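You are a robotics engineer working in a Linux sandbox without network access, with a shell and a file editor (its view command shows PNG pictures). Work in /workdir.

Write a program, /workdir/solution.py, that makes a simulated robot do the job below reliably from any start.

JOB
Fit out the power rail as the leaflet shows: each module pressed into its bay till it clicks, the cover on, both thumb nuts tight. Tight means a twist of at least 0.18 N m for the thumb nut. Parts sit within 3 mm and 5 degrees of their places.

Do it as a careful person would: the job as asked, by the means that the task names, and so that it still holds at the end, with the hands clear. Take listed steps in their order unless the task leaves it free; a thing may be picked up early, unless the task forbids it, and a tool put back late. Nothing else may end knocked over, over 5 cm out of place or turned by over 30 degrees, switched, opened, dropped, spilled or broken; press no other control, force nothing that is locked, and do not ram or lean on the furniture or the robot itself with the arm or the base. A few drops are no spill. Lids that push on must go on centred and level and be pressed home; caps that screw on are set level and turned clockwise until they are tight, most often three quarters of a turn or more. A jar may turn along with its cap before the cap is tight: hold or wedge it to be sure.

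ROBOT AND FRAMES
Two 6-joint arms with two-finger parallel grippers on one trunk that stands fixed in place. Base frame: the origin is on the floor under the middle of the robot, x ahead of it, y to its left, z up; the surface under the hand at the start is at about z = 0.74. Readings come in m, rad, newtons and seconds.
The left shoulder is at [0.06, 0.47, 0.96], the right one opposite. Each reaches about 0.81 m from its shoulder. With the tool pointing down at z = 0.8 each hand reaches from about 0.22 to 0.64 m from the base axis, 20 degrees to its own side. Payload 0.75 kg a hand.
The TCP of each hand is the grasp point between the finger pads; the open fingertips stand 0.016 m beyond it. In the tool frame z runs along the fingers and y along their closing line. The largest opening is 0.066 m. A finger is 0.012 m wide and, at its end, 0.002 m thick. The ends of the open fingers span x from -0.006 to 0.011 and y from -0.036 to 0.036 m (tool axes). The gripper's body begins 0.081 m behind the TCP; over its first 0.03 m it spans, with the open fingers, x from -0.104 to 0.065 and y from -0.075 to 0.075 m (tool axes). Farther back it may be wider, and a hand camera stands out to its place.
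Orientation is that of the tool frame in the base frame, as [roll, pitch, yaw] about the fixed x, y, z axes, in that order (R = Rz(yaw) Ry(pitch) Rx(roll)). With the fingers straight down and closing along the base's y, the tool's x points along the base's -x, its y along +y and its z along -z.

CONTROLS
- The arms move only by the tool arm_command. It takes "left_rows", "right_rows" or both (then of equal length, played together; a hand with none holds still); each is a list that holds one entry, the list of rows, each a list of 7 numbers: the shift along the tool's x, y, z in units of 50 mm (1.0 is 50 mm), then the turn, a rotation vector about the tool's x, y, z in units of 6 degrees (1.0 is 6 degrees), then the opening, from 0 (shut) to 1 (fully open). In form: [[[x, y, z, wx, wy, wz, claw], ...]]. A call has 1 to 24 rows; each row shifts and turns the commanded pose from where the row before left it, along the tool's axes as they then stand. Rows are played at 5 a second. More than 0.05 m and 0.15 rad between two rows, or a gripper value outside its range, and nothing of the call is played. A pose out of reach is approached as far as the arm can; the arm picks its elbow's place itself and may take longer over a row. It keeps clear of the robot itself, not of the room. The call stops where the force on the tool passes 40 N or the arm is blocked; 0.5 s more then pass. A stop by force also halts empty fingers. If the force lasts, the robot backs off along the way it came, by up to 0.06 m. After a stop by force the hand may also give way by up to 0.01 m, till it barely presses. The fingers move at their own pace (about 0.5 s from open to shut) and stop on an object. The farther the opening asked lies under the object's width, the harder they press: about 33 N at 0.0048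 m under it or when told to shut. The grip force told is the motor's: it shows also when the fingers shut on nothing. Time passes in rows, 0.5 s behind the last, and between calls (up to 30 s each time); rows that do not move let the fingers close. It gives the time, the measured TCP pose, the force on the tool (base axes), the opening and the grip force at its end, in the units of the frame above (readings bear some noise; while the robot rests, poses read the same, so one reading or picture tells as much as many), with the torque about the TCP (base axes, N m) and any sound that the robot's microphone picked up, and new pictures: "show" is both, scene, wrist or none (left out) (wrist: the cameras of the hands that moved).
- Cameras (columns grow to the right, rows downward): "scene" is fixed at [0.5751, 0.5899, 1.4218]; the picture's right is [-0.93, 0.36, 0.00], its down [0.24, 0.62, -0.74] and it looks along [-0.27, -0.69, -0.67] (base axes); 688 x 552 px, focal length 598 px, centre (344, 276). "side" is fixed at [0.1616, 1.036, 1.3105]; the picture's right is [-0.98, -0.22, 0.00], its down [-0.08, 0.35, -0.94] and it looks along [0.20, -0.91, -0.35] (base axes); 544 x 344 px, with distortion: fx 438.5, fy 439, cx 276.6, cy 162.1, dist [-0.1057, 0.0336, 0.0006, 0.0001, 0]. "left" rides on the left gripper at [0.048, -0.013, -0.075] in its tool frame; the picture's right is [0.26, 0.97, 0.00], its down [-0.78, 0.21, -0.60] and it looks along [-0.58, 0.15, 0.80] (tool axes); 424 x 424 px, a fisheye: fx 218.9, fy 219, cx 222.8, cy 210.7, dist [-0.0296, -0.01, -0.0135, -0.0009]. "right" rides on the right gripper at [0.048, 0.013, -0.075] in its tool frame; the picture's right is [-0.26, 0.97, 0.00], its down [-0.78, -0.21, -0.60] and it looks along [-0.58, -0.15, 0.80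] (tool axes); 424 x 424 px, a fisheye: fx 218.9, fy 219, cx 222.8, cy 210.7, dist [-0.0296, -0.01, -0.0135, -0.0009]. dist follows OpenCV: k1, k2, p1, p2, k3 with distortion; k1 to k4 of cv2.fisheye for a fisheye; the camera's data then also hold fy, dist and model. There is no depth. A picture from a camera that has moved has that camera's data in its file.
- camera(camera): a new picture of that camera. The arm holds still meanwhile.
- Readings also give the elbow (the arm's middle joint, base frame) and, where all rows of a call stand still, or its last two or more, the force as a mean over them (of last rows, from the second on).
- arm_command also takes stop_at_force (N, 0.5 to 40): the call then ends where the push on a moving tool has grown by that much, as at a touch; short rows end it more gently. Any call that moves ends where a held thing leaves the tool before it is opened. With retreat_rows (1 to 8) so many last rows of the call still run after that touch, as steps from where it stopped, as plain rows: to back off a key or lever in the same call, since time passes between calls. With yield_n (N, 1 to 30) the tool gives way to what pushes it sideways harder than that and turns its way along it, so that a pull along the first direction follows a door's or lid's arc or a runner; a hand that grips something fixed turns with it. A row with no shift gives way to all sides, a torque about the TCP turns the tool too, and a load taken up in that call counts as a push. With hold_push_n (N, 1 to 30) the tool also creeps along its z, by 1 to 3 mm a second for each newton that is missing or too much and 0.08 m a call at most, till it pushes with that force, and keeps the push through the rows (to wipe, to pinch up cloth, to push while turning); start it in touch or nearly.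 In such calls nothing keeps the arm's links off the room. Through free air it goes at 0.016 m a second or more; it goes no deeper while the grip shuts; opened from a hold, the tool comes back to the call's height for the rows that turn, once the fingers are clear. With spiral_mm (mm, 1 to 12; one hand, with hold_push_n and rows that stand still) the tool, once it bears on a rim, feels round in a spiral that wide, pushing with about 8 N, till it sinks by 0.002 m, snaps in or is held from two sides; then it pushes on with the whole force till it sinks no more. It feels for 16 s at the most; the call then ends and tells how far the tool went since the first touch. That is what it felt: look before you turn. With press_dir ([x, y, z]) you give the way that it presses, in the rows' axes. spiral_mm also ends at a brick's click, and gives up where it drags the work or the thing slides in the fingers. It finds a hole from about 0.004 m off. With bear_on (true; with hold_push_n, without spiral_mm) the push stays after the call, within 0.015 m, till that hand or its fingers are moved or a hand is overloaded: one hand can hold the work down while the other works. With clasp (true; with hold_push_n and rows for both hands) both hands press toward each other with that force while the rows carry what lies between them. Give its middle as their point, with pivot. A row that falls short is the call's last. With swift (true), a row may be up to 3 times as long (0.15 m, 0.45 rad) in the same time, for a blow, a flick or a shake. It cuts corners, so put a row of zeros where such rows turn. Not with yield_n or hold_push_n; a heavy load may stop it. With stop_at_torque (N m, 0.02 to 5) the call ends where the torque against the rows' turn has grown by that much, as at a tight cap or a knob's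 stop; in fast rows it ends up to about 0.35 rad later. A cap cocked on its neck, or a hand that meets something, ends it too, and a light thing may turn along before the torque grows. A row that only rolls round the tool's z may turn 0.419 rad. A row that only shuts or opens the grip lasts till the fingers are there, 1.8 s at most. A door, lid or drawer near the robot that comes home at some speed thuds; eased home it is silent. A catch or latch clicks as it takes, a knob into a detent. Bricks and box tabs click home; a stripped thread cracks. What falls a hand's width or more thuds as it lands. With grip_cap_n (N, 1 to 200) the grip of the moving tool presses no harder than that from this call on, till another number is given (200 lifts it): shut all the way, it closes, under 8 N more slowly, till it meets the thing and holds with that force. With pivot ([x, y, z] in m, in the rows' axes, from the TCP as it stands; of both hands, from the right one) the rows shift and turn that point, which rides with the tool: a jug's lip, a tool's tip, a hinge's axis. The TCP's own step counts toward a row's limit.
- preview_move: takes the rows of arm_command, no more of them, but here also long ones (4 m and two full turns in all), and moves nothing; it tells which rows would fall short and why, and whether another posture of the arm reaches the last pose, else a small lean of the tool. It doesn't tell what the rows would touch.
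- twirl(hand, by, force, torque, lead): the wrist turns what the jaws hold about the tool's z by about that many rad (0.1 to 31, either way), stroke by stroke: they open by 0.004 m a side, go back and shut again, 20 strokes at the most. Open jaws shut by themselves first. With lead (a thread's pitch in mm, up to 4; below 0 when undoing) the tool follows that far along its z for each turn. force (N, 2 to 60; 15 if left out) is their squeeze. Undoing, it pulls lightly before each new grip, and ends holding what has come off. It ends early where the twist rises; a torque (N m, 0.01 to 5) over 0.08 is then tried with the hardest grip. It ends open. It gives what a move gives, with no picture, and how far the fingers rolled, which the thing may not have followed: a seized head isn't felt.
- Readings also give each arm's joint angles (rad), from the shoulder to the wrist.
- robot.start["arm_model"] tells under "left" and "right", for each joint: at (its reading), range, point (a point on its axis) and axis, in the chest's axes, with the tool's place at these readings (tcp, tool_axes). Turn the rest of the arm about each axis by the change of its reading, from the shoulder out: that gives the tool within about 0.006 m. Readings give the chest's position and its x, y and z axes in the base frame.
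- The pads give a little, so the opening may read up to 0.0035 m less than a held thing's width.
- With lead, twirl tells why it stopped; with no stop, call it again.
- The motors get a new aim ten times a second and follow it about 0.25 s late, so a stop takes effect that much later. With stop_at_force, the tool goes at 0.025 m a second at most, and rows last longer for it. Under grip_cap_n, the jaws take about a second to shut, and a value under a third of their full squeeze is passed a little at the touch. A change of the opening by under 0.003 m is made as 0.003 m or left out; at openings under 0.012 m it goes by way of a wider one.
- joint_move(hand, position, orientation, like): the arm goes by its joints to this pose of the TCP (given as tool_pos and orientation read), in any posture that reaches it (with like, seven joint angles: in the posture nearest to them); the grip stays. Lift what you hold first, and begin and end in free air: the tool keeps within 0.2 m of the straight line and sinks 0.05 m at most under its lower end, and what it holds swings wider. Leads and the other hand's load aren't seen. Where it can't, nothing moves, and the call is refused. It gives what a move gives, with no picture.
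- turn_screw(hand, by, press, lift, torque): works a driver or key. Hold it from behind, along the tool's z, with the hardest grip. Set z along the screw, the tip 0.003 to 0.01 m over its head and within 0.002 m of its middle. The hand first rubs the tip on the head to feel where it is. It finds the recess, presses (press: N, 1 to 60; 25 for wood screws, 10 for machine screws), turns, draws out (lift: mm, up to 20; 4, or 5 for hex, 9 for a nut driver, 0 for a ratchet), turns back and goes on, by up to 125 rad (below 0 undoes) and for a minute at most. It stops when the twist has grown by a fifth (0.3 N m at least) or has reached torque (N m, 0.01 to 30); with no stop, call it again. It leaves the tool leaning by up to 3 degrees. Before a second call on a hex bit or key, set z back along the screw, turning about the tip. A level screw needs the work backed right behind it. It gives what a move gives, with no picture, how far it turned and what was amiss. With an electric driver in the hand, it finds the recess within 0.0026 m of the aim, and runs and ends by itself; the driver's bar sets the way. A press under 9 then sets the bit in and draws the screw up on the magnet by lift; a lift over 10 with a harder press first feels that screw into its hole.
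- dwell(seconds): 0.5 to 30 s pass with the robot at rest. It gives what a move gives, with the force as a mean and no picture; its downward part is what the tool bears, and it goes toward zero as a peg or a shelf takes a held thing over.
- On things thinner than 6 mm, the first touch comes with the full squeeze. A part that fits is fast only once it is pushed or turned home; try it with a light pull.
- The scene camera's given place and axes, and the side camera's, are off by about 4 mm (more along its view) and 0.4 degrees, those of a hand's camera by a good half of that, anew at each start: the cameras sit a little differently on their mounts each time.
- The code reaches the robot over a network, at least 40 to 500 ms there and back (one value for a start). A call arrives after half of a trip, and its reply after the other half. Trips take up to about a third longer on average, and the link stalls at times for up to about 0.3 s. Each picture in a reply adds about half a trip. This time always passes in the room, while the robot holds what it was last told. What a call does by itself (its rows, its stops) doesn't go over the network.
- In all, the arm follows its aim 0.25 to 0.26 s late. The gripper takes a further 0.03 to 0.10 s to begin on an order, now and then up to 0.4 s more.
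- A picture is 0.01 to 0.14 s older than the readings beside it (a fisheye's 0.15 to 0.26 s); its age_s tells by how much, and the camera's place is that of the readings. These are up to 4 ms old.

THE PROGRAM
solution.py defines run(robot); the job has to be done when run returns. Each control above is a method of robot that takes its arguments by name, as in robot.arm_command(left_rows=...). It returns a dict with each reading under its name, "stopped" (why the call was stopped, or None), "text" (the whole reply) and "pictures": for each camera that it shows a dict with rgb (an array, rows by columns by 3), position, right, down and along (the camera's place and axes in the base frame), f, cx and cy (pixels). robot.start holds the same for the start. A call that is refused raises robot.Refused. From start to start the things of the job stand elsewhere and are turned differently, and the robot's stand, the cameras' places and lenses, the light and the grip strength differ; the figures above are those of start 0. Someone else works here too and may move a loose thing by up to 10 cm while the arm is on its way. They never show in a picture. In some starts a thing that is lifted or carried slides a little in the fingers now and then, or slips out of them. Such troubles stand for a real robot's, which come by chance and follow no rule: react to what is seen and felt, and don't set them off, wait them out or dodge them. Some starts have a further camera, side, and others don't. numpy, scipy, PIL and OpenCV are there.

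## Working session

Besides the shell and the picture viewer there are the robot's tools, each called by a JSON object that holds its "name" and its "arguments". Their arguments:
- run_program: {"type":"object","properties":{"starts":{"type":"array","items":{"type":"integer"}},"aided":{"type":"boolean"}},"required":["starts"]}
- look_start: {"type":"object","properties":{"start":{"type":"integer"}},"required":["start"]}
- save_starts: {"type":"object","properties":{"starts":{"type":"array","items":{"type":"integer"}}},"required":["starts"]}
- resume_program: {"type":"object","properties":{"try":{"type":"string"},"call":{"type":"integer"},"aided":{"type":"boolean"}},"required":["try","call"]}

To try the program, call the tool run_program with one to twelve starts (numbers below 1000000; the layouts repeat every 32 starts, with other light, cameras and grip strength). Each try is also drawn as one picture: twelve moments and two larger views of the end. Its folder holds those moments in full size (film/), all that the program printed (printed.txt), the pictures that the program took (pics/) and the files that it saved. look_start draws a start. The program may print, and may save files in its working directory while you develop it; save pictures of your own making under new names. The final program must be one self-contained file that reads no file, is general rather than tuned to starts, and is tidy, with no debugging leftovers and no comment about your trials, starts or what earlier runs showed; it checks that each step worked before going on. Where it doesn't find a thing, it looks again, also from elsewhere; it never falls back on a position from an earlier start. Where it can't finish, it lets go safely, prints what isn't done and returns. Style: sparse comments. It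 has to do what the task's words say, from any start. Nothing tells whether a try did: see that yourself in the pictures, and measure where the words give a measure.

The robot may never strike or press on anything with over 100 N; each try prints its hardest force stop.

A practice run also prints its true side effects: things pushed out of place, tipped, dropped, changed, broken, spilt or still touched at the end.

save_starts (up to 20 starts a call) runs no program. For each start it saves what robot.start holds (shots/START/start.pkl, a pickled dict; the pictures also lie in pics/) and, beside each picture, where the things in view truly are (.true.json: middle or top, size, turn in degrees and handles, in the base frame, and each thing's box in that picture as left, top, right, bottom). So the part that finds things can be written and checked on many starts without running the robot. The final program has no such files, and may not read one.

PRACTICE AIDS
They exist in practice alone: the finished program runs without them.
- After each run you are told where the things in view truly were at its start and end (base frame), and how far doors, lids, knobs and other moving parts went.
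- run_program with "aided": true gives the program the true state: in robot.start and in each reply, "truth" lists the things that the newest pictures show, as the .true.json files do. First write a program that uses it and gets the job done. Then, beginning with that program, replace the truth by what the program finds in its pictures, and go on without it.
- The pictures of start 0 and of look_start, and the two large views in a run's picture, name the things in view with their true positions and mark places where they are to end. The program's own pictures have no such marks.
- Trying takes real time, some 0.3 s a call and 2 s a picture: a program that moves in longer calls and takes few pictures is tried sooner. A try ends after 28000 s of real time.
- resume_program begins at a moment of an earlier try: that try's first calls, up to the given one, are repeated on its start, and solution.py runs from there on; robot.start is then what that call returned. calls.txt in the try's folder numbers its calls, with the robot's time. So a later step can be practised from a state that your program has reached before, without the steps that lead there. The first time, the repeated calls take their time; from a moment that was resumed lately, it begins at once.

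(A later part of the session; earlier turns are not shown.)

```bash
cd /workdir && wc -l src/* && cat src/00_head* src/10_kin* src/20_cam* src/30_fit*
```

```text
   105 src/00_head.py
    45 src/10_kin.py
   147 src/20_cam.py
   152 src/30_fit.py
   177 src/40_parts.py
   187 src/50_arm.py
    64 src/60_terrain.py
   241 src/65_sight.py
   201 src/70_bench.py
    95 src/75_plan.py
   199 src/80_handle.py
   235 src/85_job.py
   108 src/87_cover.py
   177 src/88_nuts.py
    75 src/90_run.py
  2208 total
"""Fits out the power rail: four modules, the cover and two thumb nuts."""
import copy
import itertools
import math

import cv2
import numpy as np
from scipy.optimize import least_squares
from scipy.spatial.transform import Rotation

X, Y, Z = np.eye(3)
MM = 0.001
DEG = math.pi / 180
SIDES = (-1, 1)
random = np.random.default_rng(0)


class Trouble(Exception):
    """A step did not work."""


# ---------------------------------------------------------------- poses (4 x 4, single or stacked)

def norm(v):
    return np.sqrt(np.einsum("...i,...i", v, v))


def unit(v):
    return v / norm(v)[..., None]


def rot(vector):
    vector = np.asarray(vector, float)
    return Rotation.from_rotvec(vector.reshape(-1, 3)).as_matrix().reshape(*vector.shape, 3)


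def spin(axis, angle):
    return rot(np.multiply.outer(angle, axis))


def rotvec(T):
    return Rotation.from_matrix(T[..., :3, :3].reshape(-1, 3, 3)).as_rotvec().reshape(*T.shape[:-2], 3)


def pose(position=(0, 0, 0), axes=np.eye(3)):
    T = np.zeros(np.broadcast_shapes(np.shape(position)[:-1], axes.shape[:-2]) + (4, 4))
    T[..., :3, :3], T[..., :3, 3], T[..., 3, 3] = axes, position, 1
    return T


def place(T):
    return T[..., :3, 3]


def inv(T):
    back = T[..., :3, :3].swapaxes(-1, -2)
    return pose(-(back @ T[..., :3, 3:])[..., 0], back)


def apply(T, points):
    points = np.asarray(points, float)
    return points @ T[..., :3, :3].swapaxes(-1, -2) + (place(T) if points.ndim == 1 else place(T)[..., None, :])


def shifted(T, by):
    return pose(place(T) + by, T[..., :3, :3])


def turned(T, vector, about):
    return pose(about, rot(vector)) @ shifted(T, -about)


def nudged(T, step):
    return pose(place(T) + step[..., :3], rot(step[..., 3:]) @ T[..., :3, :3])


def offset(T, origin):
    return np.concatenate([place(T) - place(origin), rotvec(T @ inv(origin))], -1)


def apart(A, B):
    step = offset(A, B)
    return norm(step[..., :3]), norm(step[..., 3:])


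def between(A, B, shares):
    return nudged(A, np.multiply.outer(shares, offset(B, A)))


def leeway(shift, turn):
    """Six numbers from mm and degrees, each given once or for every axis."""
    return np.concatenate([np.ones(3) * shift * MM, np.ones(3) * turn * DEG])


def tool_axes(heading, lean):
    """Fingers point down and lean towards the heading; the camera is on the rear side."""
    return spin(Z, heading) @ spin(Y, math.pi - lean)


def tilt(T):
    return np.arccos(np.clip(T[..., 2, 2], -1, 1))


def level(T):
    return pose(place(T), spin(Z, np.arctan2(T[..., 1, 0], T[..., 0, 0])))


# ---------------------------------------------------------------- arm geometry

class Chain:
    """Closed-form kinematics. Angles: swing, shoulder, elbow, forearm roll, wrist pitch, tool roll."""

    JOINTS = [0, 1, 3, 4, 5, 6]

    def __init__(self, start, side):
        model = start["arm_model"][side]
        points, axes, at, ranges = (np.array(model[key])[self.JOINTS] for key in ("point", "axis", "at", "range"))
        self.shoulder = points[1] + start["chest position"]
        upper, fore, hand = points[2] - points[1], points[4] - points[2], model["tcp"] - points[4]
        self.upper, self.fore, self.hand = norm(upper), norm(fore), norm(hand)
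        self.crank = math.acos(upper[2] / self.upper) - at[1]
        self.sign = np.sign([axes[0, 2], 1, 1, axes[3] @ fore, 1, axes[5] @ hand])
        self.limits = np.sort(ranges * self.sign[:, None]).T

    def forward(self, q):
        swing, shoulder, elbow, twist, pitch, roll = np.moveaxis(q, -1, 0)
        R = spin(Z, swing)
        point = self.shoulder + (R @ spin(Y, shoulder + self.crank))[..., 2] * self.upper
        R = R @ spin(Y, shoulder + elbow)
        point = point + R[..., 2] * self.fore
        R = R @ spin(Z, twist) @ spin(Y, pitch) @ spin(Z, roll)
        return pose(point + R[..., 2] * self.hand, R)

    def wrist(self, T):
        """The wrist's place as seen from the shoulder."""
        return place(T) - T[..., :3, 2] * self.hand - self.shoulder

    def inverse(self, T):
        w = self.wrist(T)
        cosine = (norm(w) ** 2 - self.upper ** 2 - self.fore ** 2) / (2 * self.upper * self.fore)
        bend = np.arccos(np.clip(cosine, -1, 1))
        lift = np.arctan2(self.fore * np.sin(bend), self.upper + self.fore * np.cos(bend))
        swing = np.arctan2(w[..., 1], w[..., 0])
        slope = np.arctan2(norm(w[..., :2]), w[..., 2]) - lift
        M = (spin(Z, swing) @ spin(Y, slope + bend)).swapaxes(-1, -2) @ T[..., :3, :3]
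        return np.stack([swing, slope - self.crank, bend + self.crank, np.arctan2(M[..., 1, 2], M[..., 0, 2]),
                         tilt(M), np.arctan2(M[..., 2, 1], -M[..., 2, 0])], -1)

    def jacobian(self, q):
        return offset(self.forward(q + 1e-6 * np.eye(6)), self.forward(q)).T / 1e-6


# ---------------------------------------------------------------- pictures

ANY = np.zeros(3)
LIGHT = np.ones(3) / 3
DARK = -LIGHT
WARM = np.array([0.7, 0.0, -0.7])


def sample(image, pixels):
    flat = np.asarray(pixels, np.float32).reshape(-1, 2)
    grid = np.zeros(((len(flat) // 1024 + 1) * 1024, 2), np.float32)
    grid[:len(flat)] = flat
    values = cv2.remap(image, grid.reshape(-1, 1024, 2), None, cv2.INTER_LINEAR)
    return values.reshape(-1, *image.shape[2:])[:len(flat)].reshape(pixels.shape[:-1] + image.shape[2:])


class Picture:
    """A picture of a hand's fisheye camera. The mask tells which pixels show the room."""

    DIRECTIONS = 12

    def __init__(self, shot):
        self.rgb = cv2.GaussianBlur(np.asarray(shot["rgb"], np.float32), (0, 0), 0.6)
        self.fx, self.fy, self.cx, self.cy = (float(shot[key]) for key in ("f", "fy", "cx", "cy"))
        self.lens = [float(k) for k in shot["dist"][3::-1]]
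        axes = np.array([shot["right"], shot["down"], shot["along"]], float).T
        self.T = pose(shot["position"], Rotation.from_matrix(axes).as_matrix())
        self.mask = np.zeros(self.rgb.shape[:2], np.uint8)
        self.mask[3:-3, 3:-3] = 255
        self.maps = {}

    def taken_from(self, T):
        same = copy.copy(self)
        same.T = T
        return same

    def pixels(self, points):
        """Pixels of points in the camera's own frame."""
        x, y, z = np.moveaxis(points, -1, 0)
        r = np.sqrt(x * x + y * y) + 1e-12
        angle = np.minimum(np.arctan2(r, z), 1.35)
        square, bend = angle * angle, 0.0
        for k in self.lens:
            bend = (bend + k) * square
        scale = (1 + bend) * angle / r
        return np.stack([x * scale * self.fx + self.cx, y * scale * self.fy + self.cy], -1)

    def project(self, points):
        return self.pixels(apply(inv(self.T), points))

    def blank(self, solid):
        """Takes a convex solid, given by its points, out of the mask."""
        hull = cv2.convexHull(np.round(self.project(solid)).astype(np.int32))
        cv2.fillConvexPoly(self.mask, hull, 0)
        cv2.polylines(self.mask, [hull], True, 0, 7)

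    def shows(self, points):
        own = apply(inv(self.T), points)
        return (sample(self.mask, self.pixels(own)) > 250) & (own[..., 2] > 0.47 * norm(own))

    def visible(self, shape, T, others=()):
        """The edge points of a shape at T that this picture shows."""
        eye = apply(inv(T), place(self.T))
        edges = shape.outline(eye)
        normals = np.cross(edges[:, 1], eye - edges[:, 0])
        grazing = edges[:, 3].any(1) & (np.abs((unit(normals) * edges[:, 2]).sum(1)) < 0.25)
        edges = edges[self.shows(apply(T, edges[:, 0])) & ~grazing]
        edges = edges[~shape.hides(edges[:, 0], eye, -0.25 * MM)]
        for other in others:
            points = apply(inv(other.T) @ T, edges[:, 0])
            edges = edges[~other.shape.hides(points, apply(inv(other.T), place(self.T)), 0.5 * MM)]
        return edges

    def trace(self, edges, T):
        """Pixels of the edge points and their inward normals in the picture."""
        seen = inv(self.T) @ T
        at = self.pixels(apply(seen, edges[:, 0]))
        along, inward = (self.pixels(apply(seen, edges[:, 0] + 1e-4 * edges[:, k])) - at for k in (1, 2))
        normal = unit(along + 1e-12)[..., ::-1] * [1, -1]
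        return at, normal * np.where((normal * inward).sum(-1) < 0, -1, 1)[..., None]

    def shares(self, edges, T):
        """Edge points that fall together in the picture count as one."""
        at = np.float32(self.project(apply(T, edges[:, 0])))
        return 1 / np.exp(-np.minimum(((at[:, None] - at) ** 2).sum(2), 90) / 4.5).sum(1)

    def steps(self, at, normal, cue, reach):
        """Distance to the best colour step along each normal, and how far it can be trusted."""
        pitch = 0.5 if reach < 5 else 1.0
        t = np.arange(-reach - 2 * pitch, reach + 2.1 * pitch, pitch)
        line = at[:, None] + t[:, None] * normal[:, None]
        aside = (normal[:, ::-1] * [1.2, -1.2])[:, None]
        profile = sum(sample(self.rgb, line + k * aside) for k in (-1, 0, 1)) / 3
        level = profile.mean(1, keepdims=True)
        level = 0.5 * level + 0.5 * level.mean(2, keepdims=True) + 15
        slope = (profile[:, 2:] - profile[:, :-2]) / (2 * pitch * level)
        response = np.where(cue.any(1)[:, None], (slope * cue[:, None]).sum(2), np.sqrt((slope ** 2).mean(2)))
        left, mid, right = response[:, :-2], response[:, 1:-1], response[:, 2:]
        t = t[2:-2]
        merit = ((mid > left) & (mid >= right)) * np.sqrt(np.clip(mid, 0, 0.25)) * np.exp(-(t / reach) ** 2)
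        best = np.arange(len(at)), merit.argmax(1)
        fraction = 0.5 * (left - right)[best] / np.minimum((left - 2 * mid + right)[best], -1e-9)
        trust = (merit[best] > 0) * np.clip((mid[best] - 0.01) / 0.04, 0, 1)
        return t[best[1]] + pitch * np.clip(fraction, -1, 1), trust

    def equations(self, edges, T, reach):
        """How a small shift and turn of T moves the edges, and how far they should move."""
        at, normal = self.trace(edges, T)
        points = apply(T, edges[:, 0])
        pull = np.stack([((self.project(points + 1e-5 * e) - at) * normal).sum(1) / 1e-5 for e in (X, Y, Z)], 1)
        return np.hstack([pull, np.cross(points - place(T), pull)]), *self.steps(at, normal, edges[:, 3], reach)

    def edge_distances(self):
        """For each direction, each pixel's distance in quarter pixels to a faint and to a clear edge that runs that way."""
        soft = np.log(cv2.GaussianBlur(self.rgb, (0, 0), 0.6) + 15)
        gx, gy = (cv2.Sobel(soft, -1, *order, scale=1 / 8) for order in ((1, 0), (0, 1)))
        xx, yy, xy = (product @ np.float32(LIGHT) for product in (gx * gx, gy * gy, gx * gy))
        angle, size = 0.5 * np.arctan2(2 * xy, xx - yy), np.sqrt(xx + yy)
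        grid = np.stack(np.meshgrid(*(np.arange(n) for n in size.shape[::-1])), -1)
        across = np.stack([np.cos(angle), np.sin(angle)], -1)
        crest = (size >= sample(size, grid + across)) & (size >= sample(size, grid - across)) & (self.mask > 0)
        ways = [np.cos(2 * (angle - k * math.pi / self.DIRECTIONS)) > 0.85 for k in range(self.DIRECTIONS)]
        return [[cv2.convertScaleAbs(cv2.distanceTransform(np.uint8(~(crest & way & (size > least))), cv2.DIST_L2, 3).clip(0, 63), alpha=4)
                 for least in (0.018, 0.05)] for way in ways]

    def edge_map(self, spread):
        if not self.maps:
            self.maps["distances"] = self.edge_distances()
        if spread not in self.maps:
            nearness = np.float32(0.5 * np.exp(-0.5 * (np.arange(256) / 4 / spread) ** 2))
            layers = [cv2.LUT(faint, nearness) + cv2.LUT(clear, nearness) for faint, clear in self.maps["distances"]]
            self.maps[spread] = np.int8([120 * layer - 84 * cv2.blur(layer, (27, 27)) for layer in layers])
        return self.maps[spread]

    def rate(self, shape, edges, poses, spread):
        """A rough measure of how well the edge points at each of many poses match, and how many count."""
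        seen = inv(self.T) @ poses
        points, ahead = (np.float32(apply(seen, edges[:, 0] + step * edges[:, 1])) for step in (0, MM))
        at = self.pixels(points)
        run = self.pixels(ahead) - at
        way = np.rint(np.arctan2(run[..., 0], -run[..., 1]) / math.pi * self.DIRECTIONS).astype(int) % self.DIRECTIONS
        u, v = (np.clip(np.rint(at[..., k]).astype(int), 0, self.mask.shape[1 - k] - 1) for k in (0, 1))
        counts = (self.mask[v, u] > 0) & (points[..., 2] > 0.47 * norm(points))
        counts &= ~shape.hides(edges[:, 0], place(inv(seen))[:, None], -0.25 * MM)
        return np.stack([(self.edge_map(spread)[way, v, u] * counts).sum(1), counts.sum(1)])


# ---------------------------------------------------------------- fitting shapes to pictures

class Shape:
    """Edges to look for and solids that block the view, given in mm and kept in m.

    An edge point holds its place, its direction, the way to its inner side and the colour step going inward."""

    def __init__(self, spacing):
        self.spacing = spacing
        self.edges = np.zeros((0, 4, 3))
        self.boxes = []
        self.barrels = []

    def add(self, points, along, inward, cue):
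        rows = np.stack(np.broadcast_arrays(points * MM, along, inward, cue), 1)
        self.edges = np.concatenate([self.edges, rows])

    def line(self, a, b, inward=Z, cue=ANY, trim=1.0):
        a, b = np.array(a, float), np.array(b, float)
        length = norm(b - a) - 2 * trim
        count = max(1, int(length / self.spacing))
        self.add(a + np.outer(trim + (np.arange(count) + 0.5) / count * length, unit(b - a)), unit(b - a), inward, cue)

    def rectangle(self, centre, half_u, half_v, cue=ANY, trim=1.0, v=Y):
        centre = np.array(centre, float)
        for k in SIDES:
            self.line(centre + k * half_v * v - half_u * X, centre + k * half_v * v + half_u * X, -k * v, cue, trim)
            self.line(centre + k * half_u * X - half_v * v, centre + k * half_u * X + half_v * v, -k * X, cue, trim)

    def circle(self, centre, radius, cue=ANY, count=12):
        out = spin(Z, np.arange(count) * 2 * math.pi / count)[..., 0]
        self.add(centre + radius * out, np.cross(Z, out), -out, cue)

    def box(self, corner, opposite):
        self.boxes.append(np.sort([corner, opposite], 0) * MM)

    def barrel(self, foot, radius, height):
        self.barrels.append((np.array(foot) * MM, radius * MM, height * MM))

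    def joined(self, *others):
        """This shape together with others, each given with its place."""
        whole = Shape(self.spacing)
        for shape, at in ((self, np.zeros(3)), *others):
            whole.edges = np.concatenate([whole.edges, shape.edges + np.outer([1, 0, 0, 0], at)])
            whole.boxes += [box + at for box in shape.boxes]
            whole.barrels += [(foot + at, radius, height) for foot, radius, height in shape.barrels]
        return whole

    def solids(self):
        """The corner points of each solid."""
        ring = spin(Z, np.arange(12) * math.pi / 6)[..., 0]
        return ([np.array(list(itertools.product(*box.T))) for box in self.boxes]
                + [np.vstack([foot + ring * radius, foot + ring * radius + Z * height])
                   for foot, radius, height in self.barrels])

    def outline(self, eye):
        """All edge points, with the flanks of the round pieces as seen from the eye."""
        rows = [self.edges]
        for foot, radius, height in self.barrels:
            to = (eye - foot)[:2]
            half = math.acos(min(1, radius / (norm(to) + 1e-9)))
            for out in spin(Z, math.atan2(to[1], to[0]) + half * np.array(SIDES))[..., 0]:
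                rows.append([[foot + out * radius + Z * z, Z, -out, ANY] for z in np.arange(1.5 * MM, height - MM, 2 * MM)])
        return np.concatenate(rows)

    def hides(self, points, eye, margin):
        """Which of the points this shape hides from the eye, all in its own frame."""
        start, ray = (np.moveaxis(v, -1, 0).astype(np.float32, order="C")
                      for v in np.broadcast_arrays(points, eye - points + 1e-9))
        pace, hidden = 1 / ray, np.zeros(ray.shape[1:], bool)

        def span(axis, low, high):
            a, b = (float(low - margin) - start[axis]) * pace[axis], (float(high + margin) - start[axis]) * pace[axis]
            return np.minimum(a, b), np.maximum(a, b)

        def overlap(*spans):
            near, far = 0, 1
            for a, b in spans:
                near, far = np.maximum(near, a), np.minimum(far, b)
            return near < far

        for low, high in self.boxes:
            hidden |= overlap(*(span(axis, low[axis], high[axis]) for axis in range(3)))
        for foot, radius, height in self.barrels:
            x, y, square = start[0] - foot[0], start[1] - foot[1], ray[0] ** 2 + ray[1] ** 2
            middle = -(x * ray[0] + y * ray[1]) / square
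            half = np.sqrt(np.maximum(middle ** 2 - (x ** 2 + y ** 2 - (radius + margin) ** 2) / square, 0))
            hidden |= overlap((middle - half, middle + half), span(2, foot[2], foot[2] + height))
        return hidden


class Fit:
    """A pose, the share of the edge points that agree with it, their number and the information they give."""

    def __init__(self, T, score=0.0, count=0, info=np.zeros((6, 6))):
        self.T, self.score, self.count, self.info = T, score, count, info
        self.evidence = (score - 0.4) * count if score > 0.4 else score - 0.4


def surest(fits):
    return max(fits, key=lambda fit: fit.evidence)


def refine(pictures, shape, T, slack, others=(), reaches=(6, 4, 3, 3, 2, 2, 1.5), expected=None):
    """Moves T till the shape's edges lie on those of the pictures. Slack is how far it may be from the expected pose."""
    stiff = np.diag(1 / np.square(slack))
    expected = T if expected is None else expected
    for k, reach in enumerate(reaches):
        if k % 3 == 0:
            seen = [(picture, edges) for picture in pictures if len(edges := picture.visible(shape, T, others))]
        if not seen:
            return Fit(T)
        rows = [picture.equations(edges, T, reach) for picture, edges in seen]
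        J, distance, trust = (np.concatenate(part) for part in zip(*rows))
        step, drift = np.zeros(6), offset(T, expected)
        for _ in range(4):
            weight = trust / (1 + ((distance - J @ step) / (0.3 * reach)) ** 2) ** 2 / (0.5 + 0.15 * reach) ** 2
            info = (J.T * weight) @ J
            step = np.linalg.solve(info + stiff, (J.T * weight) @ distance - stiff @ drift)
        T = nudged(T, step)
    agree = trust * np.exp(-0.5 * ((distance - J @ step) / 0.6) ** 2)
    shares = np.concatenate([picture.shares(edges, T) for picture, edges in seen])
    return Fit(T, shares @ agree / (shares.sum() + 4), shares.sum(), info)


def search(pictures, shape, guesses, scatter, others=(), spreads=(4, 3, 2), finalists=6, slack=None, expected=None):
    """The best fit near any of many guessed poses. Scatter is how far the nearest guess may be off."""
    edges = shape.edges if expected is None else pictures[0].visible(shape, expected, others)
    edges = edges[random.permutation(len(edges))[:130]]
    if len(edges) == 0:
        return Fit(guesses[0])
    for k, spread in enumerate(spreads):
        if k:
            parents = guesses[random.integers(0, random.integers(1, min(len(guesses), 240) + 1, 1500))]
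            guesses = np.concatenate([guesses[:60], nudged(parents, random.normal(size=(1500, 6)) * scatter / k)])
        batches = np.array_split(guesses, len(guesses) // 1000 + 1)
        match, count = sum(np.hstack([p.rate(shape, edges, batch, spread) for batch in batches]) for p in pictures)
        guesses = guesses[np.argsort(-match / (count + 0.5 * count.max() + 1))]
    fits = []
    while len(guesses) and len(fits) < finalists:
        fits.append(refine(pictures, shape, guesses[0], 4 * scatter if slack is None else slack, others, expected=expected))
        guesses = guesses[norm(offset(guesses, guesses[0]) / scatter) > 2.5]
    return surest(fits)


def refit(picture, shape, T, doubt, others=()):
    """Fits a shape that is within about the doubt of T."""
    guesses = nudged(T, random.normal(size=(1500, 6)) * doubt)
    found = search([picture], shape, guesses, np.minimum(0.6 * doubt, leeway(1.2, 2)), others, (3, 2), 4, doubt, T)
    return surest([found, refine([picture], shape, T, doubt, others)])
```

```bash
cd /workdir && cat src/40_parts* src/50_arm* src/60_terrain*
```

```text
# ---------------------------------------------------------------- the kit
# Each part has its origin in the middle of its underside, x along the rail to the right and y to the back.

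ORDER = ("red", "white", "white", "blue")
BAYS = (-76.5, -25.5, 25.5, 76.5)
STUDS = (-124.0, 124.0)
FLOOR, RIM, BLOCK, STUD_TOP = 8.0, 34.0, 46.0, 63.0
LATCH = 9.5
TIGHT = 0.18
SHOULDER, MODULE_TOP, COVER_TOP, NUT_TOP = 37.4, 46.0, 8.0, 16.0
BOARD_AT, COVER_AT = np.array([0, -60, 0]) * MM, np.array([0, -118, 12]) * MM
BOARD_TOP = 0.75
LEAFLET_SLOPE = np.array([0, math.cos(60 * DEG), math.sin(60 * DEG)])


def rail_shape():
    shape = Shape(4)
    shape.rectangle((0, 0, RIM), 142, 29, trim=7)
    shape.rectangle((0, -29, 17), 100, 6.6, DARK, v=Z)
    for k in SIDES:
        shape.box((-142, k * 22.9, 0), (142, k * 29, RIM))
        shape.box((k * 99.4, -29, 0), (k * 142, 29, RIM))
        shape.box((k * 108.5, -21.8, RIM), (k * 139.5, 21.8, BLOCK))
        shape.rectangle((k * 124, 0, BLOCK), 15.5, 21.8, trim=3)
        shape.barrel((k * 124, 0, BLOCK), 3, STUD_TOP - BLOCK)
    for x in BAYS:
        shape.box((x + 22.9, -29, 0), (x + 28.1, 29, RIM))
        shape.line((x - 22, -22.9, RIM), (x + 22, -22.9, RIM), Y, DARK)
        shape.line((x - 4, 25.9, RIM), (x + 4, 25.9, RIM), -Y, DARK, 0)
        for k in SIDES:
            shape.line((x + k * 22.9, -22, RIM), (x + k * 22.9, 22, RIM), -k * X, DARK)
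            shape.line((x + k * 4, 22.9, RIM), (x + k * 22.9, 22.9, RIM), -Y, DARK)
            shape.line((x + k * 3.7, 23, RIM), (x + k * 3.7, 26, RIM), -k * X, DARK)
            for y in (-11, 0, 11):
                shape.line((x - 10, y + k * 1.7, 8.4), (x + 10, y + k * 1.7, 8.4), -k * Y, WARM)
    return shape


def cover_shape():
    shape = Shape(5)
    shape.rectangle((0, 0, 0), 142, 29, DARK, 7)
    shape.rectangle((0, 0, COVER_TOP), 142, 29, trim=7)
    for k in SIDES:
        shape.box((-142, k * 20.15, 0), (142, k * 29, COVER_TOP))
        shape.box((k * 96.65, -29, 0), (k * 142, 29, COVER_TOP))
        shape.circle((k * 124, 0, COVER_TOP), 3.5)
    for x in BAYS:
        shape.box((x + 20.15, -29, 0), (x + 30.85, 29, COVER_TOP))
        shape.rectangle((x, 0, 0), 20.15, 20.15, LIGHT, 2)
        shape.rectangle((x, 0, COVER_TOP), 20.15, 20.15, trim=2)
    return shape


def closed_shape():
    """The rail with its modules and its cover."""
    shape, top = Shape(4), BLOCK + COVER_TOP
    shape.box((-142, -29, 0), (142, 29, RIM))
    shape.box((-139.5, -22, RIM), (139.5, 22, BLOCK))
    shape.box((-142, -29, BLOCK + 0.5), (142, 29, top))
    shape.rectangle((0, -29, 17), 100, 6.6, DARK, v=Z)
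    shape.rectangle((0, 0, BLOCK + 0.5), 142, 29, trim=7)
    shape.rectangle((0, 0, top), 142, 29, trim=7)
    for x, colour in zip(BAYS, ORDER):
        shape.rectangle((x, 0, top + 0.8), 19.65, 19.65, X if colour == "red" else Z, 2)
    for x in STUDS:
        shape.barrel((x, 0, top), 3, STUD_TOP - top - 0.5)
    return shape


def board_shape():
    shape = Shape(9)
    shape.rectangle((0, 0, 0), 305.5, 100.7, -WARM, 4)
    return shape


def leaflet_shape():
    """The origin is the middle of its lower edge."""
    shape = Shape(14)
    shape.rectangle(150 * LEAFLET_SLOPE, 210, 150, Z, 8, LEAFLET_SLOPE)
    for length in range(20, 300, 40):
        shape.box((-208, length * LEAFLET_SLOPE[1] + 2, -8), (208, 190, length * LEAFLET_SLOPE[2]))
    return shape


def module_shape(colour):
    """A module without its rib."""
    shape = Shape(3.5)
    shape.box((-22.5, -22.5, 0), (22.5, 22.5, SHOULDER))
    shape.box((-19.4, -19.4, SHOULDER), (19.4, 19.4, MODULE_TOP - 0.9))
    for half, low, high in ((22.5, 0.8, SHOULDER), (19.4, SHOULDER, MODULE_TOP)):
        shape.rectangle((0, 0, high), half, half, trim=2)
        for i, k in itertools.product(SIDES, SIDES):
            shape.line((i * half, k * half, low), (i * half, k * half, high), X)
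    shape.rectangle((0, 0, 0.8), 22.5, 22.5, trim=2)
    if colour == "red":
        shape.rectangle((0, 0, MODULE_TOP + 0.45), 9.5, 13.5, -X)
    for k in SIDES:
        if colour == "white":
            shape.circle((k * 9.5, 0, MODULE_TOP - 0.9), 2.4, DARK, 10)
        if colour == "blue":
            shape.rectangle((0, k * 8, MODULE_TOP + 0.4), 6.7, 3, -Z, 0)
    return shape


def rib_shape():
    shape = Shape(1.2)
    shape.box((-3.1, 22.5, 0), (3.1, 25, 22))
    shape.box((-22.5, -22.5, 0), (22.5, 22.5, SHOULDER))
    shape.rectangle((0, 25, 11), 3.1, 11, trim=0.3, v=Z)
    shape.rectangle((0, 22.5, 11), 3.1, 11, trim=0.3, v=Z)
    return shape


def boss_shape():
    shape = Shape(2)
    shape.barrel((0, 0, 0), 8, 4)
    for z in (0, 4):
        shape.circle((0, 0, z), 8, count=24)
    return shape


def nut_shape():
    shape = Shape(2)
    for radius, low, high in ((8, 0, 4), (13, 4, NUT_TOP)):
        shape.barrel((0, 0, low), radius, high - low)
        shape.circle((0, 0, low), radius, count=3 * radius)
    shape.circle((0, 0, NUT_TOP), 13, count=39)
    for z in (0, NUT_TOP):
        shape.circle((0, 0, z), 3.15, DARK, 14)
    return shape


RAIL, COVER, CLOSED, BOARD, LEAFLET = rail_shape(), cover_shape(), closed_shape(), board_shape(), leaflet_shape()
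RIB, BOSS, NUT = rib_shape(), boss_shape(), nut_shape()
MODULES = {colour: module_shape(colour) for colour in ORDER}
KIT = RAIL.joined((COVER, COVER_AT), (BOARD, BOARD_AT))


# ---------------------------------------------------------------- the hand

def taper(near, far, steps, across=3):
    """Points on a solid between two cross-sections, each (x from, x to, y from, y to, z) in mm."""
    points = []
    for x0, x1, y0, y1, z in np.linspace(near, far, steps):
        points += itertools.product(np.linspace(x0, x1, across), (y0, y1), [z])
    return np.array(points) * MM


PAD = np.array([3, 0, 9]) * MM
NIP = np.array([3, 0, 13]) * MM
TIP = np.array([3, 0, 17]) * MM
HEEL = np.array([8.25, 0, 17]) * MM
WIDEST = 66 * MM
BLADE = taper((-2, 8.5, 0, 2, 17), (-21, 19, 5, 24.5, -37), 8)
KNUCKLE = taper((-21, 23, 5, 26, -36), (-26, 30, 6, 26, -66), 3)
BODY = [taper((-30, 30, -76, 76, -68), (-30, 30, -76, 76, -102), 2),
        taper((-30, 30, -35, 35, -68), (-30, 30, -35, 35, -102), 2),
        taper((38, 65, -30, 30, -62), (38, 65, -30, 30, -95), 2),
        taper((38, 65, -10, 10, -62), (38, 65, -10, 10, -95), 2),
        taper((-112, -30, -23, 23, -82), (-112, -30, -23, 23, -135), 2, 5),
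        taper((-35, 35, -35, 35, -130), (-35, 35, -35, 35, -235), 4)]


def both_fingers(points, gap):
    return [(points + Y * gap / 2) * [1, k, 1] for k in SIDES]


def finger_shape(gap):
    shape = Shape(2)
    for k in SIDES:
        y = gap / 2 / MM
        shape.line((-1.9, k * (y + 0.2), 15.6), (-23.6, k * (y + 6.1), -44.4), X, DARK)
        shape.line((8, k * (y + 2.1), 17.6), (15.7, k * (y + 17), -19.4), -X, DARK)
        shape.line((0, k * (y + 0.2), 17.2), (7, k * (y + 0.2), 17.2), -Z, DARK, 0.4)
    return shape


# ---------------------------------------------------------------- moving an arm

class Arm:
    """One arm. The poses it takes and tells are true ones: the errors of its readings are taken out."""

    STRETCH = 0.597
    STIFFNESS = np.array([500, 295, 450, 200, 190, 100])
    STILL = np.array([0.5, 0.5, 0.8, 2.5, 2.0, 3.0]) * 1e-3

    def __init__(self, robot, side):
        self.robot, self.side = robot, side
        self.outward = 1 if side == "left" else -1
        self.chain = Chain(robot.start, side)
        self.reply = robot.start
        self.command = self.reading()
        self.claw = min(self.gap / WIDEST, 1.0)
        self.errors = np.zeros(6)
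        self.mount = inv(self.command) @ Picture(robot.start["pictures"][side]).T
        # How far each joint rests from its aim after moving up and after moving down its range.
        self.lag = np.array([[-2.5, -6, -8, -4, 1, -3], [2.5, 36, 2, 3, 8, 4]]) * 1e-3
        self.load = self.grip = None

    def reading(self):
        axes = Rotation.from_euler("xyz", self.reply[self.side + "_orientation"]).as_matrix()
        return pose(self.reply[self.side + "_tool_pos"], axes)

    @property
    def T(self):
        return self.chain.forward(self.chain.inverse(self.reading()) + self.errors)

    @property
    def gap(self):
        return self.reply[self.side + "_finger_gap"]

    @property
    def force(self):
        return np.array(self.reply.get(self.side + "_mean force", self.reply[self.side + "_contact_force"]))

    @property
    def twist(self):
        return self.reply[self.side + "_torque"][2]

    def angles(self, T):
        return self.chain.inverse(T) - self.errors

    def strain(self, T):
        """Zero for a comfortable pose, infinite for one that is out of reach."""
        q = self.angles(T)
        stretch = norm(self.chain.wrist(T))
        margin = np.minimum(q - self.chain.limits[0], self.chain.limits[1] - q).min(-1)
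        ahead = self.chain.wrist(T)[..., 0]
        possible = (stretch < self.STRETCH - 0.004) & (stretch > 0.27) & (margin > 0.04) & (q[..., 4] > 0.3) & (ahead > 0.1)
        effort = ((np.maximum(stretch - 0.56, 0) / 0.04) ** 2 + (stretch > 0.585) + np.maximum(0.33 - stretch, 0) / 0.06
                  + np.maximum(0.6 - q[..., 4], 0) + np.maximum(0.25 - margin, 0))
        return np.where(possible, effort, np.inf)

    def within_reach(self, T):
        wrist = self.chain.wrist(T)
        spare = np.sqrt(np.maximum(self.STRETCH ** 2 - wrist[..., 2] ** 2, 0)) - norm(wrist[..., :2])
        return shifted(T, unit(wrist * [1, 1, 0]) * np.minimum(spare, 0)[..., None])

    def lag_scale(self, T):
        """The shoulder's friction grows with the arm's overhang."""
        scale = np.ones((2, 6))
        scale[1, 1] = norm((place(T) - self.chain.shoulder)[:2]) / 0.6
        return scale

    def send(self, aims, rest=1, **options):
        """Plays commanded poses as they are. Tells whether the call ran to its end."""
        rows = []
        for aim in aims:
            distance, angle = apart(aim, self.command)
            count = max(1, math.ceil(distance / 0.048), math.ceil(angle / 0.145))
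            for point in between(self.command, aim, np.arange(1, count + 1) / count):
                step = inv(self.command) @ point
                rows.append([*(place(step) / 0.05).tolist(), *(rotvec(step) / (6 * DEG)).tolist(), self.claw])
                self.command = point
        rows += [[0.0] * 6 + [self.claw]] * rest
        self.heard = ""
        for first in range(0, len(rows), 24):
            self.reply = self.robot.arm_command(**{self.side + "_rows": [rows[first:first + 24]]}, **options)
            self.heard += self.reply["text"]
            if self.reply["stopped"]:
                self.command = self.reading()
            if self.load and self.gap < 8 * MM:
                part, self.load = self.load, None
                part.T = self.T @ self.grip
                raise Trouble(f"the {part.name} slipped out")
            if self.reply["stopped"]:
                return False
        return True

    def follow(self, path, free=True, **options):
        """Goes through true poses, aiming past each by the joints' friction."""
        q, lag = self.chain.inverse(self.reading()), self.lag * self.lag_scale(self.T)
        aim = np.clip(self.chain.inverse(self.command), q - lag.max(0), q - lag.min(0))
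        began, falling, aims = q, np.zeros(6, int), []
        for T in self.within_reach(np.reshape(path, (-1, 4, 4))):
            goal = self.angles(T)
            moves = np.abs(goal - q) > self.STILL
            falling = np.where(moves, goal < q, falling)
            aim = np.where(moves, goal - np.choose(falling, self.lag * self.lag_scale(T)), aim)
            q = np.where(moves, goal, q)
            aims.append(self.chain.forward(aim))
        if not self.send(aims, **options):
            return False
        if free:
            rests = self.chain.inverse(self.reading()) - aim
            surprise = (rests - np.choose(falling, self.lag * self.lag_scale(self.T))) * (np.abs(q - began) > 2 * self.STILL)
            note("      surprise", self.side[0], surprise * 1e3, falling, self.lag * 1e3)  # DEV
            self.learn(surprise, falling)
        return True

    def learn(self, surprise, falling):
        """Where the joints rest elsewhere than was thought, the commanded pose has drifted or their friction differs."""
        lost = np.abs(surprise).max() > 0.045
        self.command = self.chain.forward(self.chain.inverse(self.command) + surprise * (1 if lost else 0.4))
        if not lost:
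            self.lag += 0.15 * surprise * np.where(falling == [[0], [1]], 1, -1)

    def line(self, A, B, step=12 * MM):
        distance, angle = apart(A, B)
        count = max(1, math.ceil(distance / step), math.ceil(angle / 0.12))
        return between(A, B, np.arange(1, count + 1) / count)

    def sweep(self, A, B):
        """From A to B by the joints, never lower than the straight line."""
        a, b = self.chain.inverse(A), self.chain.inverse(B)
        count = max(1, math.ceil(np.abs(b - a).max() / 0.12), math.ceil(apart(A, B)[0] / 0.035))
        shares = np.arange(1, count + 1) / count
        path = self.chain.forward(a + np.outer(shares, b - a))
        path[:, 2, 3] = np.maximum(path[:, 2, 3], A[2, 3] + shares * (B[2, 3] - A[2, 3]))
        return self.within_reach(path)

    def go(self, T, step=12 * MM, **options):
        return self.follow(self.line(self.T, T, step), **options)

    def settle(self, T, tolerance=0.7 * MM, tries=3):
        """Corrects the last millimetres. The wrist moves in jerks, so it is left alone where it can be."""
        for _ in range(tries):
            miss = offset(T, self.T)
            if norm(miss[3:]) > 0.6 * DEG:
                self.go(T)
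            elif norm(miss[:3]) > tolerance:
                q = self.chain.inverse(self.T)
                J = self.chain.jacobian(q)[:3, :3]
                q[:3] += J.T @ np.linalg.solve(J @ J.T + 0.08 ** 2 * np.eye(3), miss[:3])
                self.follow(self.chain.forward(q))

    def bear(self, path, force, point, **options):
        """Goes through poses in touch with something, aiming past them so that the joints' springs
        exert a force at a point of the tool. The shoulder keeps bearing down throughout."""
        path = self.within_reach(np.reshape(path, (-1, 4, 4)))
        q, falling, aims = self.chain.inverse(self.reading()), None, []
        for T, load in zip(path, np.broadcast_to(force, (len(path), 3))):
            goal = self.angles(T)
            torques = self.chain.jacobian(goal).T @ np.concatenate([load, np.cross(T[:3, :3] @ point, load)])
            moves = np.abs(goal - q) > 2 * self.STILL
            falling = np.where(moves, goal < q, torques < 0 if falling is None else falling) & (np.arange(6) != 1)
            q = np.where(moves, goal, q)
            aims.append(self.chain.forward(goal + torques / self.STIFFNESS - np.choose(falling, self.lag * self.lag_scale(T))))
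        return self.send(aims, **options)

    def open(self, gap):
        self.claw = float(np.clip(gap / WIDEST, 0, 1))
        self.send([], rest=3)

    def shoot(self):
        """A new picture, with its true place and with the fingers masked."""
        picture = Picture(self.robot.camera(camera=self.side)["pictures"][self.side])
        picture.angles, picture.tool = self.chain.inverse(self.reading()), self.T
        picture.T = picture.tool @ self.mount
        for solid in both_fingers(BLADE, self.gap) + both_fingers(KNUCKLE, self.gap):
            picture.blank(apply(picture.tool, solid))
        picture.mask[370:] = 0
        return picture

    def find_mount(self):
        """Finds where the camera really sits from where it sees the open fingers."""
        picture = Picture(self.robot.camera(camera=self.side)["pictures"][self.side])
        picture.T = self.mount
        guesses = nudged(np.eye(4), random.normal(size=(1500, 6)) * leeway(2.5, 0.15))
        fit = search([picture], finger_shape(self.gap), guesses, leeway(1, 0.05), finalists=3)
        if fit.score > 0.5:
            self.mount = inv(fit.T) @ self.mount


# ---------------------------------------------------------------- things and the room between them

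class Thing:
    """Its seat is its pose on the rail, once it is there."""

    def __init__(self, name, shape, T):
        self.name, self.shape, self.T, self.seat = name, shape, T, None


class Terrain:
    """A height map of the table with what stands on it. Beyond the given reach to each side, other people's things may stand."""

    CELL = 2 * MM
    CORNER = np.array([0.0, -0.8])
    SIZE = (500, 800)

    def __init__(self, board, leaflet, things, reach):
        cells = np.stack(np.meshgrid(*(np.arange(n) for n in self.SIZE), [0], indexing="ij"), -1)[:, :, 0]
        points = cells * self.CELL + [*self.CORNER, 0]
        along, back, _ = np.moveaxis(apply(inv(board), points), -1, 0)
        height = np.where(back < -0.175, -0.02, 0.01 * ((np.abs(along) < 0.31) & (np.abs(back) < 0.105)))
        height = np.where((np.abs(np.abs(along) - 0.1) < 0.006) & (np.abs(back + 0.058) < 0.035), 0.022, height)
        beyond = np.maximum(reach[0] - along, along - reach[1])
        height = np.where(beyond > 0, np.where(beyond > 0.065, 0.12, 0.03), height)
        along, back, _ = np.moveaxis(apply(inv(level(leaflet)), points), -1, 0)
        height = np.where((np.abs(along) < 0.218) & (back > -0.008), np.minimum(0.026 + 1.75 * back, 0.28), height)
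        self.height = np.float32(board[2, 3] - 0.01 + height)
        for thing in things:
            for solid in thing.shape.solids():
                corners = apply(thing.T, solid)
                patch = np.zeros(self.SIZE, np.uint8)
                cv2.fillConvexPoly(patch, cv2.convexHull(self.cells(corners)[:, ::-1]), 1)
                self.height = np.maximum(self.height, patch * np.float32(corners[:, 2].max()))
        self.grown = {}

    def cells(self, points):
        cells = np.round((points[..., :2] - self.CORNER) / self.CELL).astype(np.int32)
        return np.clip(cells, 0, np.array(self.SIZE, np.int32) - 1)

    def top(self, points, margin):
        """The highest level within the margin of each point; with a margin below zero, the lowest."""
        radius = round(margin / self.CELL)
        if radius not in self.grown:
            disc = cv2.getStructuringElement(cv2.MORPH_ELLIPSE, (2 * abs(radius) + 1,) * 2)
            self.grown[radius] = (cv2.dilate if radius > 0 else cv2.erode)(self.height, disc)
        cells = self.cells(points)
        return self.grown[radius][cells[..., 0], cells[..., 1]]

    def headroom(self, points, margin):
        return (points[..., 2] - self.top(points, margin)).min(-1)

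    def clears(self, tools, gap, aside=0.0, above=0.0):
        """Whether the hand at each pose stays clear, with so much more to spare sideways and below."""
        blades = np.vstack(both_fingers(BLADE, gap))
        body = np.vstack(both_fingers(KNUCKLE, gap) + BODY)
        return ((self.headroom(apply(tools, blades), 2 * MM + aside) > 1.5 * MM + above)
                & (self.headroom(apply(tools, body), 6 * MM + aside) > 4 * MM + above))

    def open_between(self, eyes, target, keep_off):
        along = np.linspace(0, 1, 30)[:, None]
        near = target + unit(eyes - target) * keep_off
        return self.headroom(near[:, None] + along * (eyes - near)[:, None], 2 * MM) > 0
```

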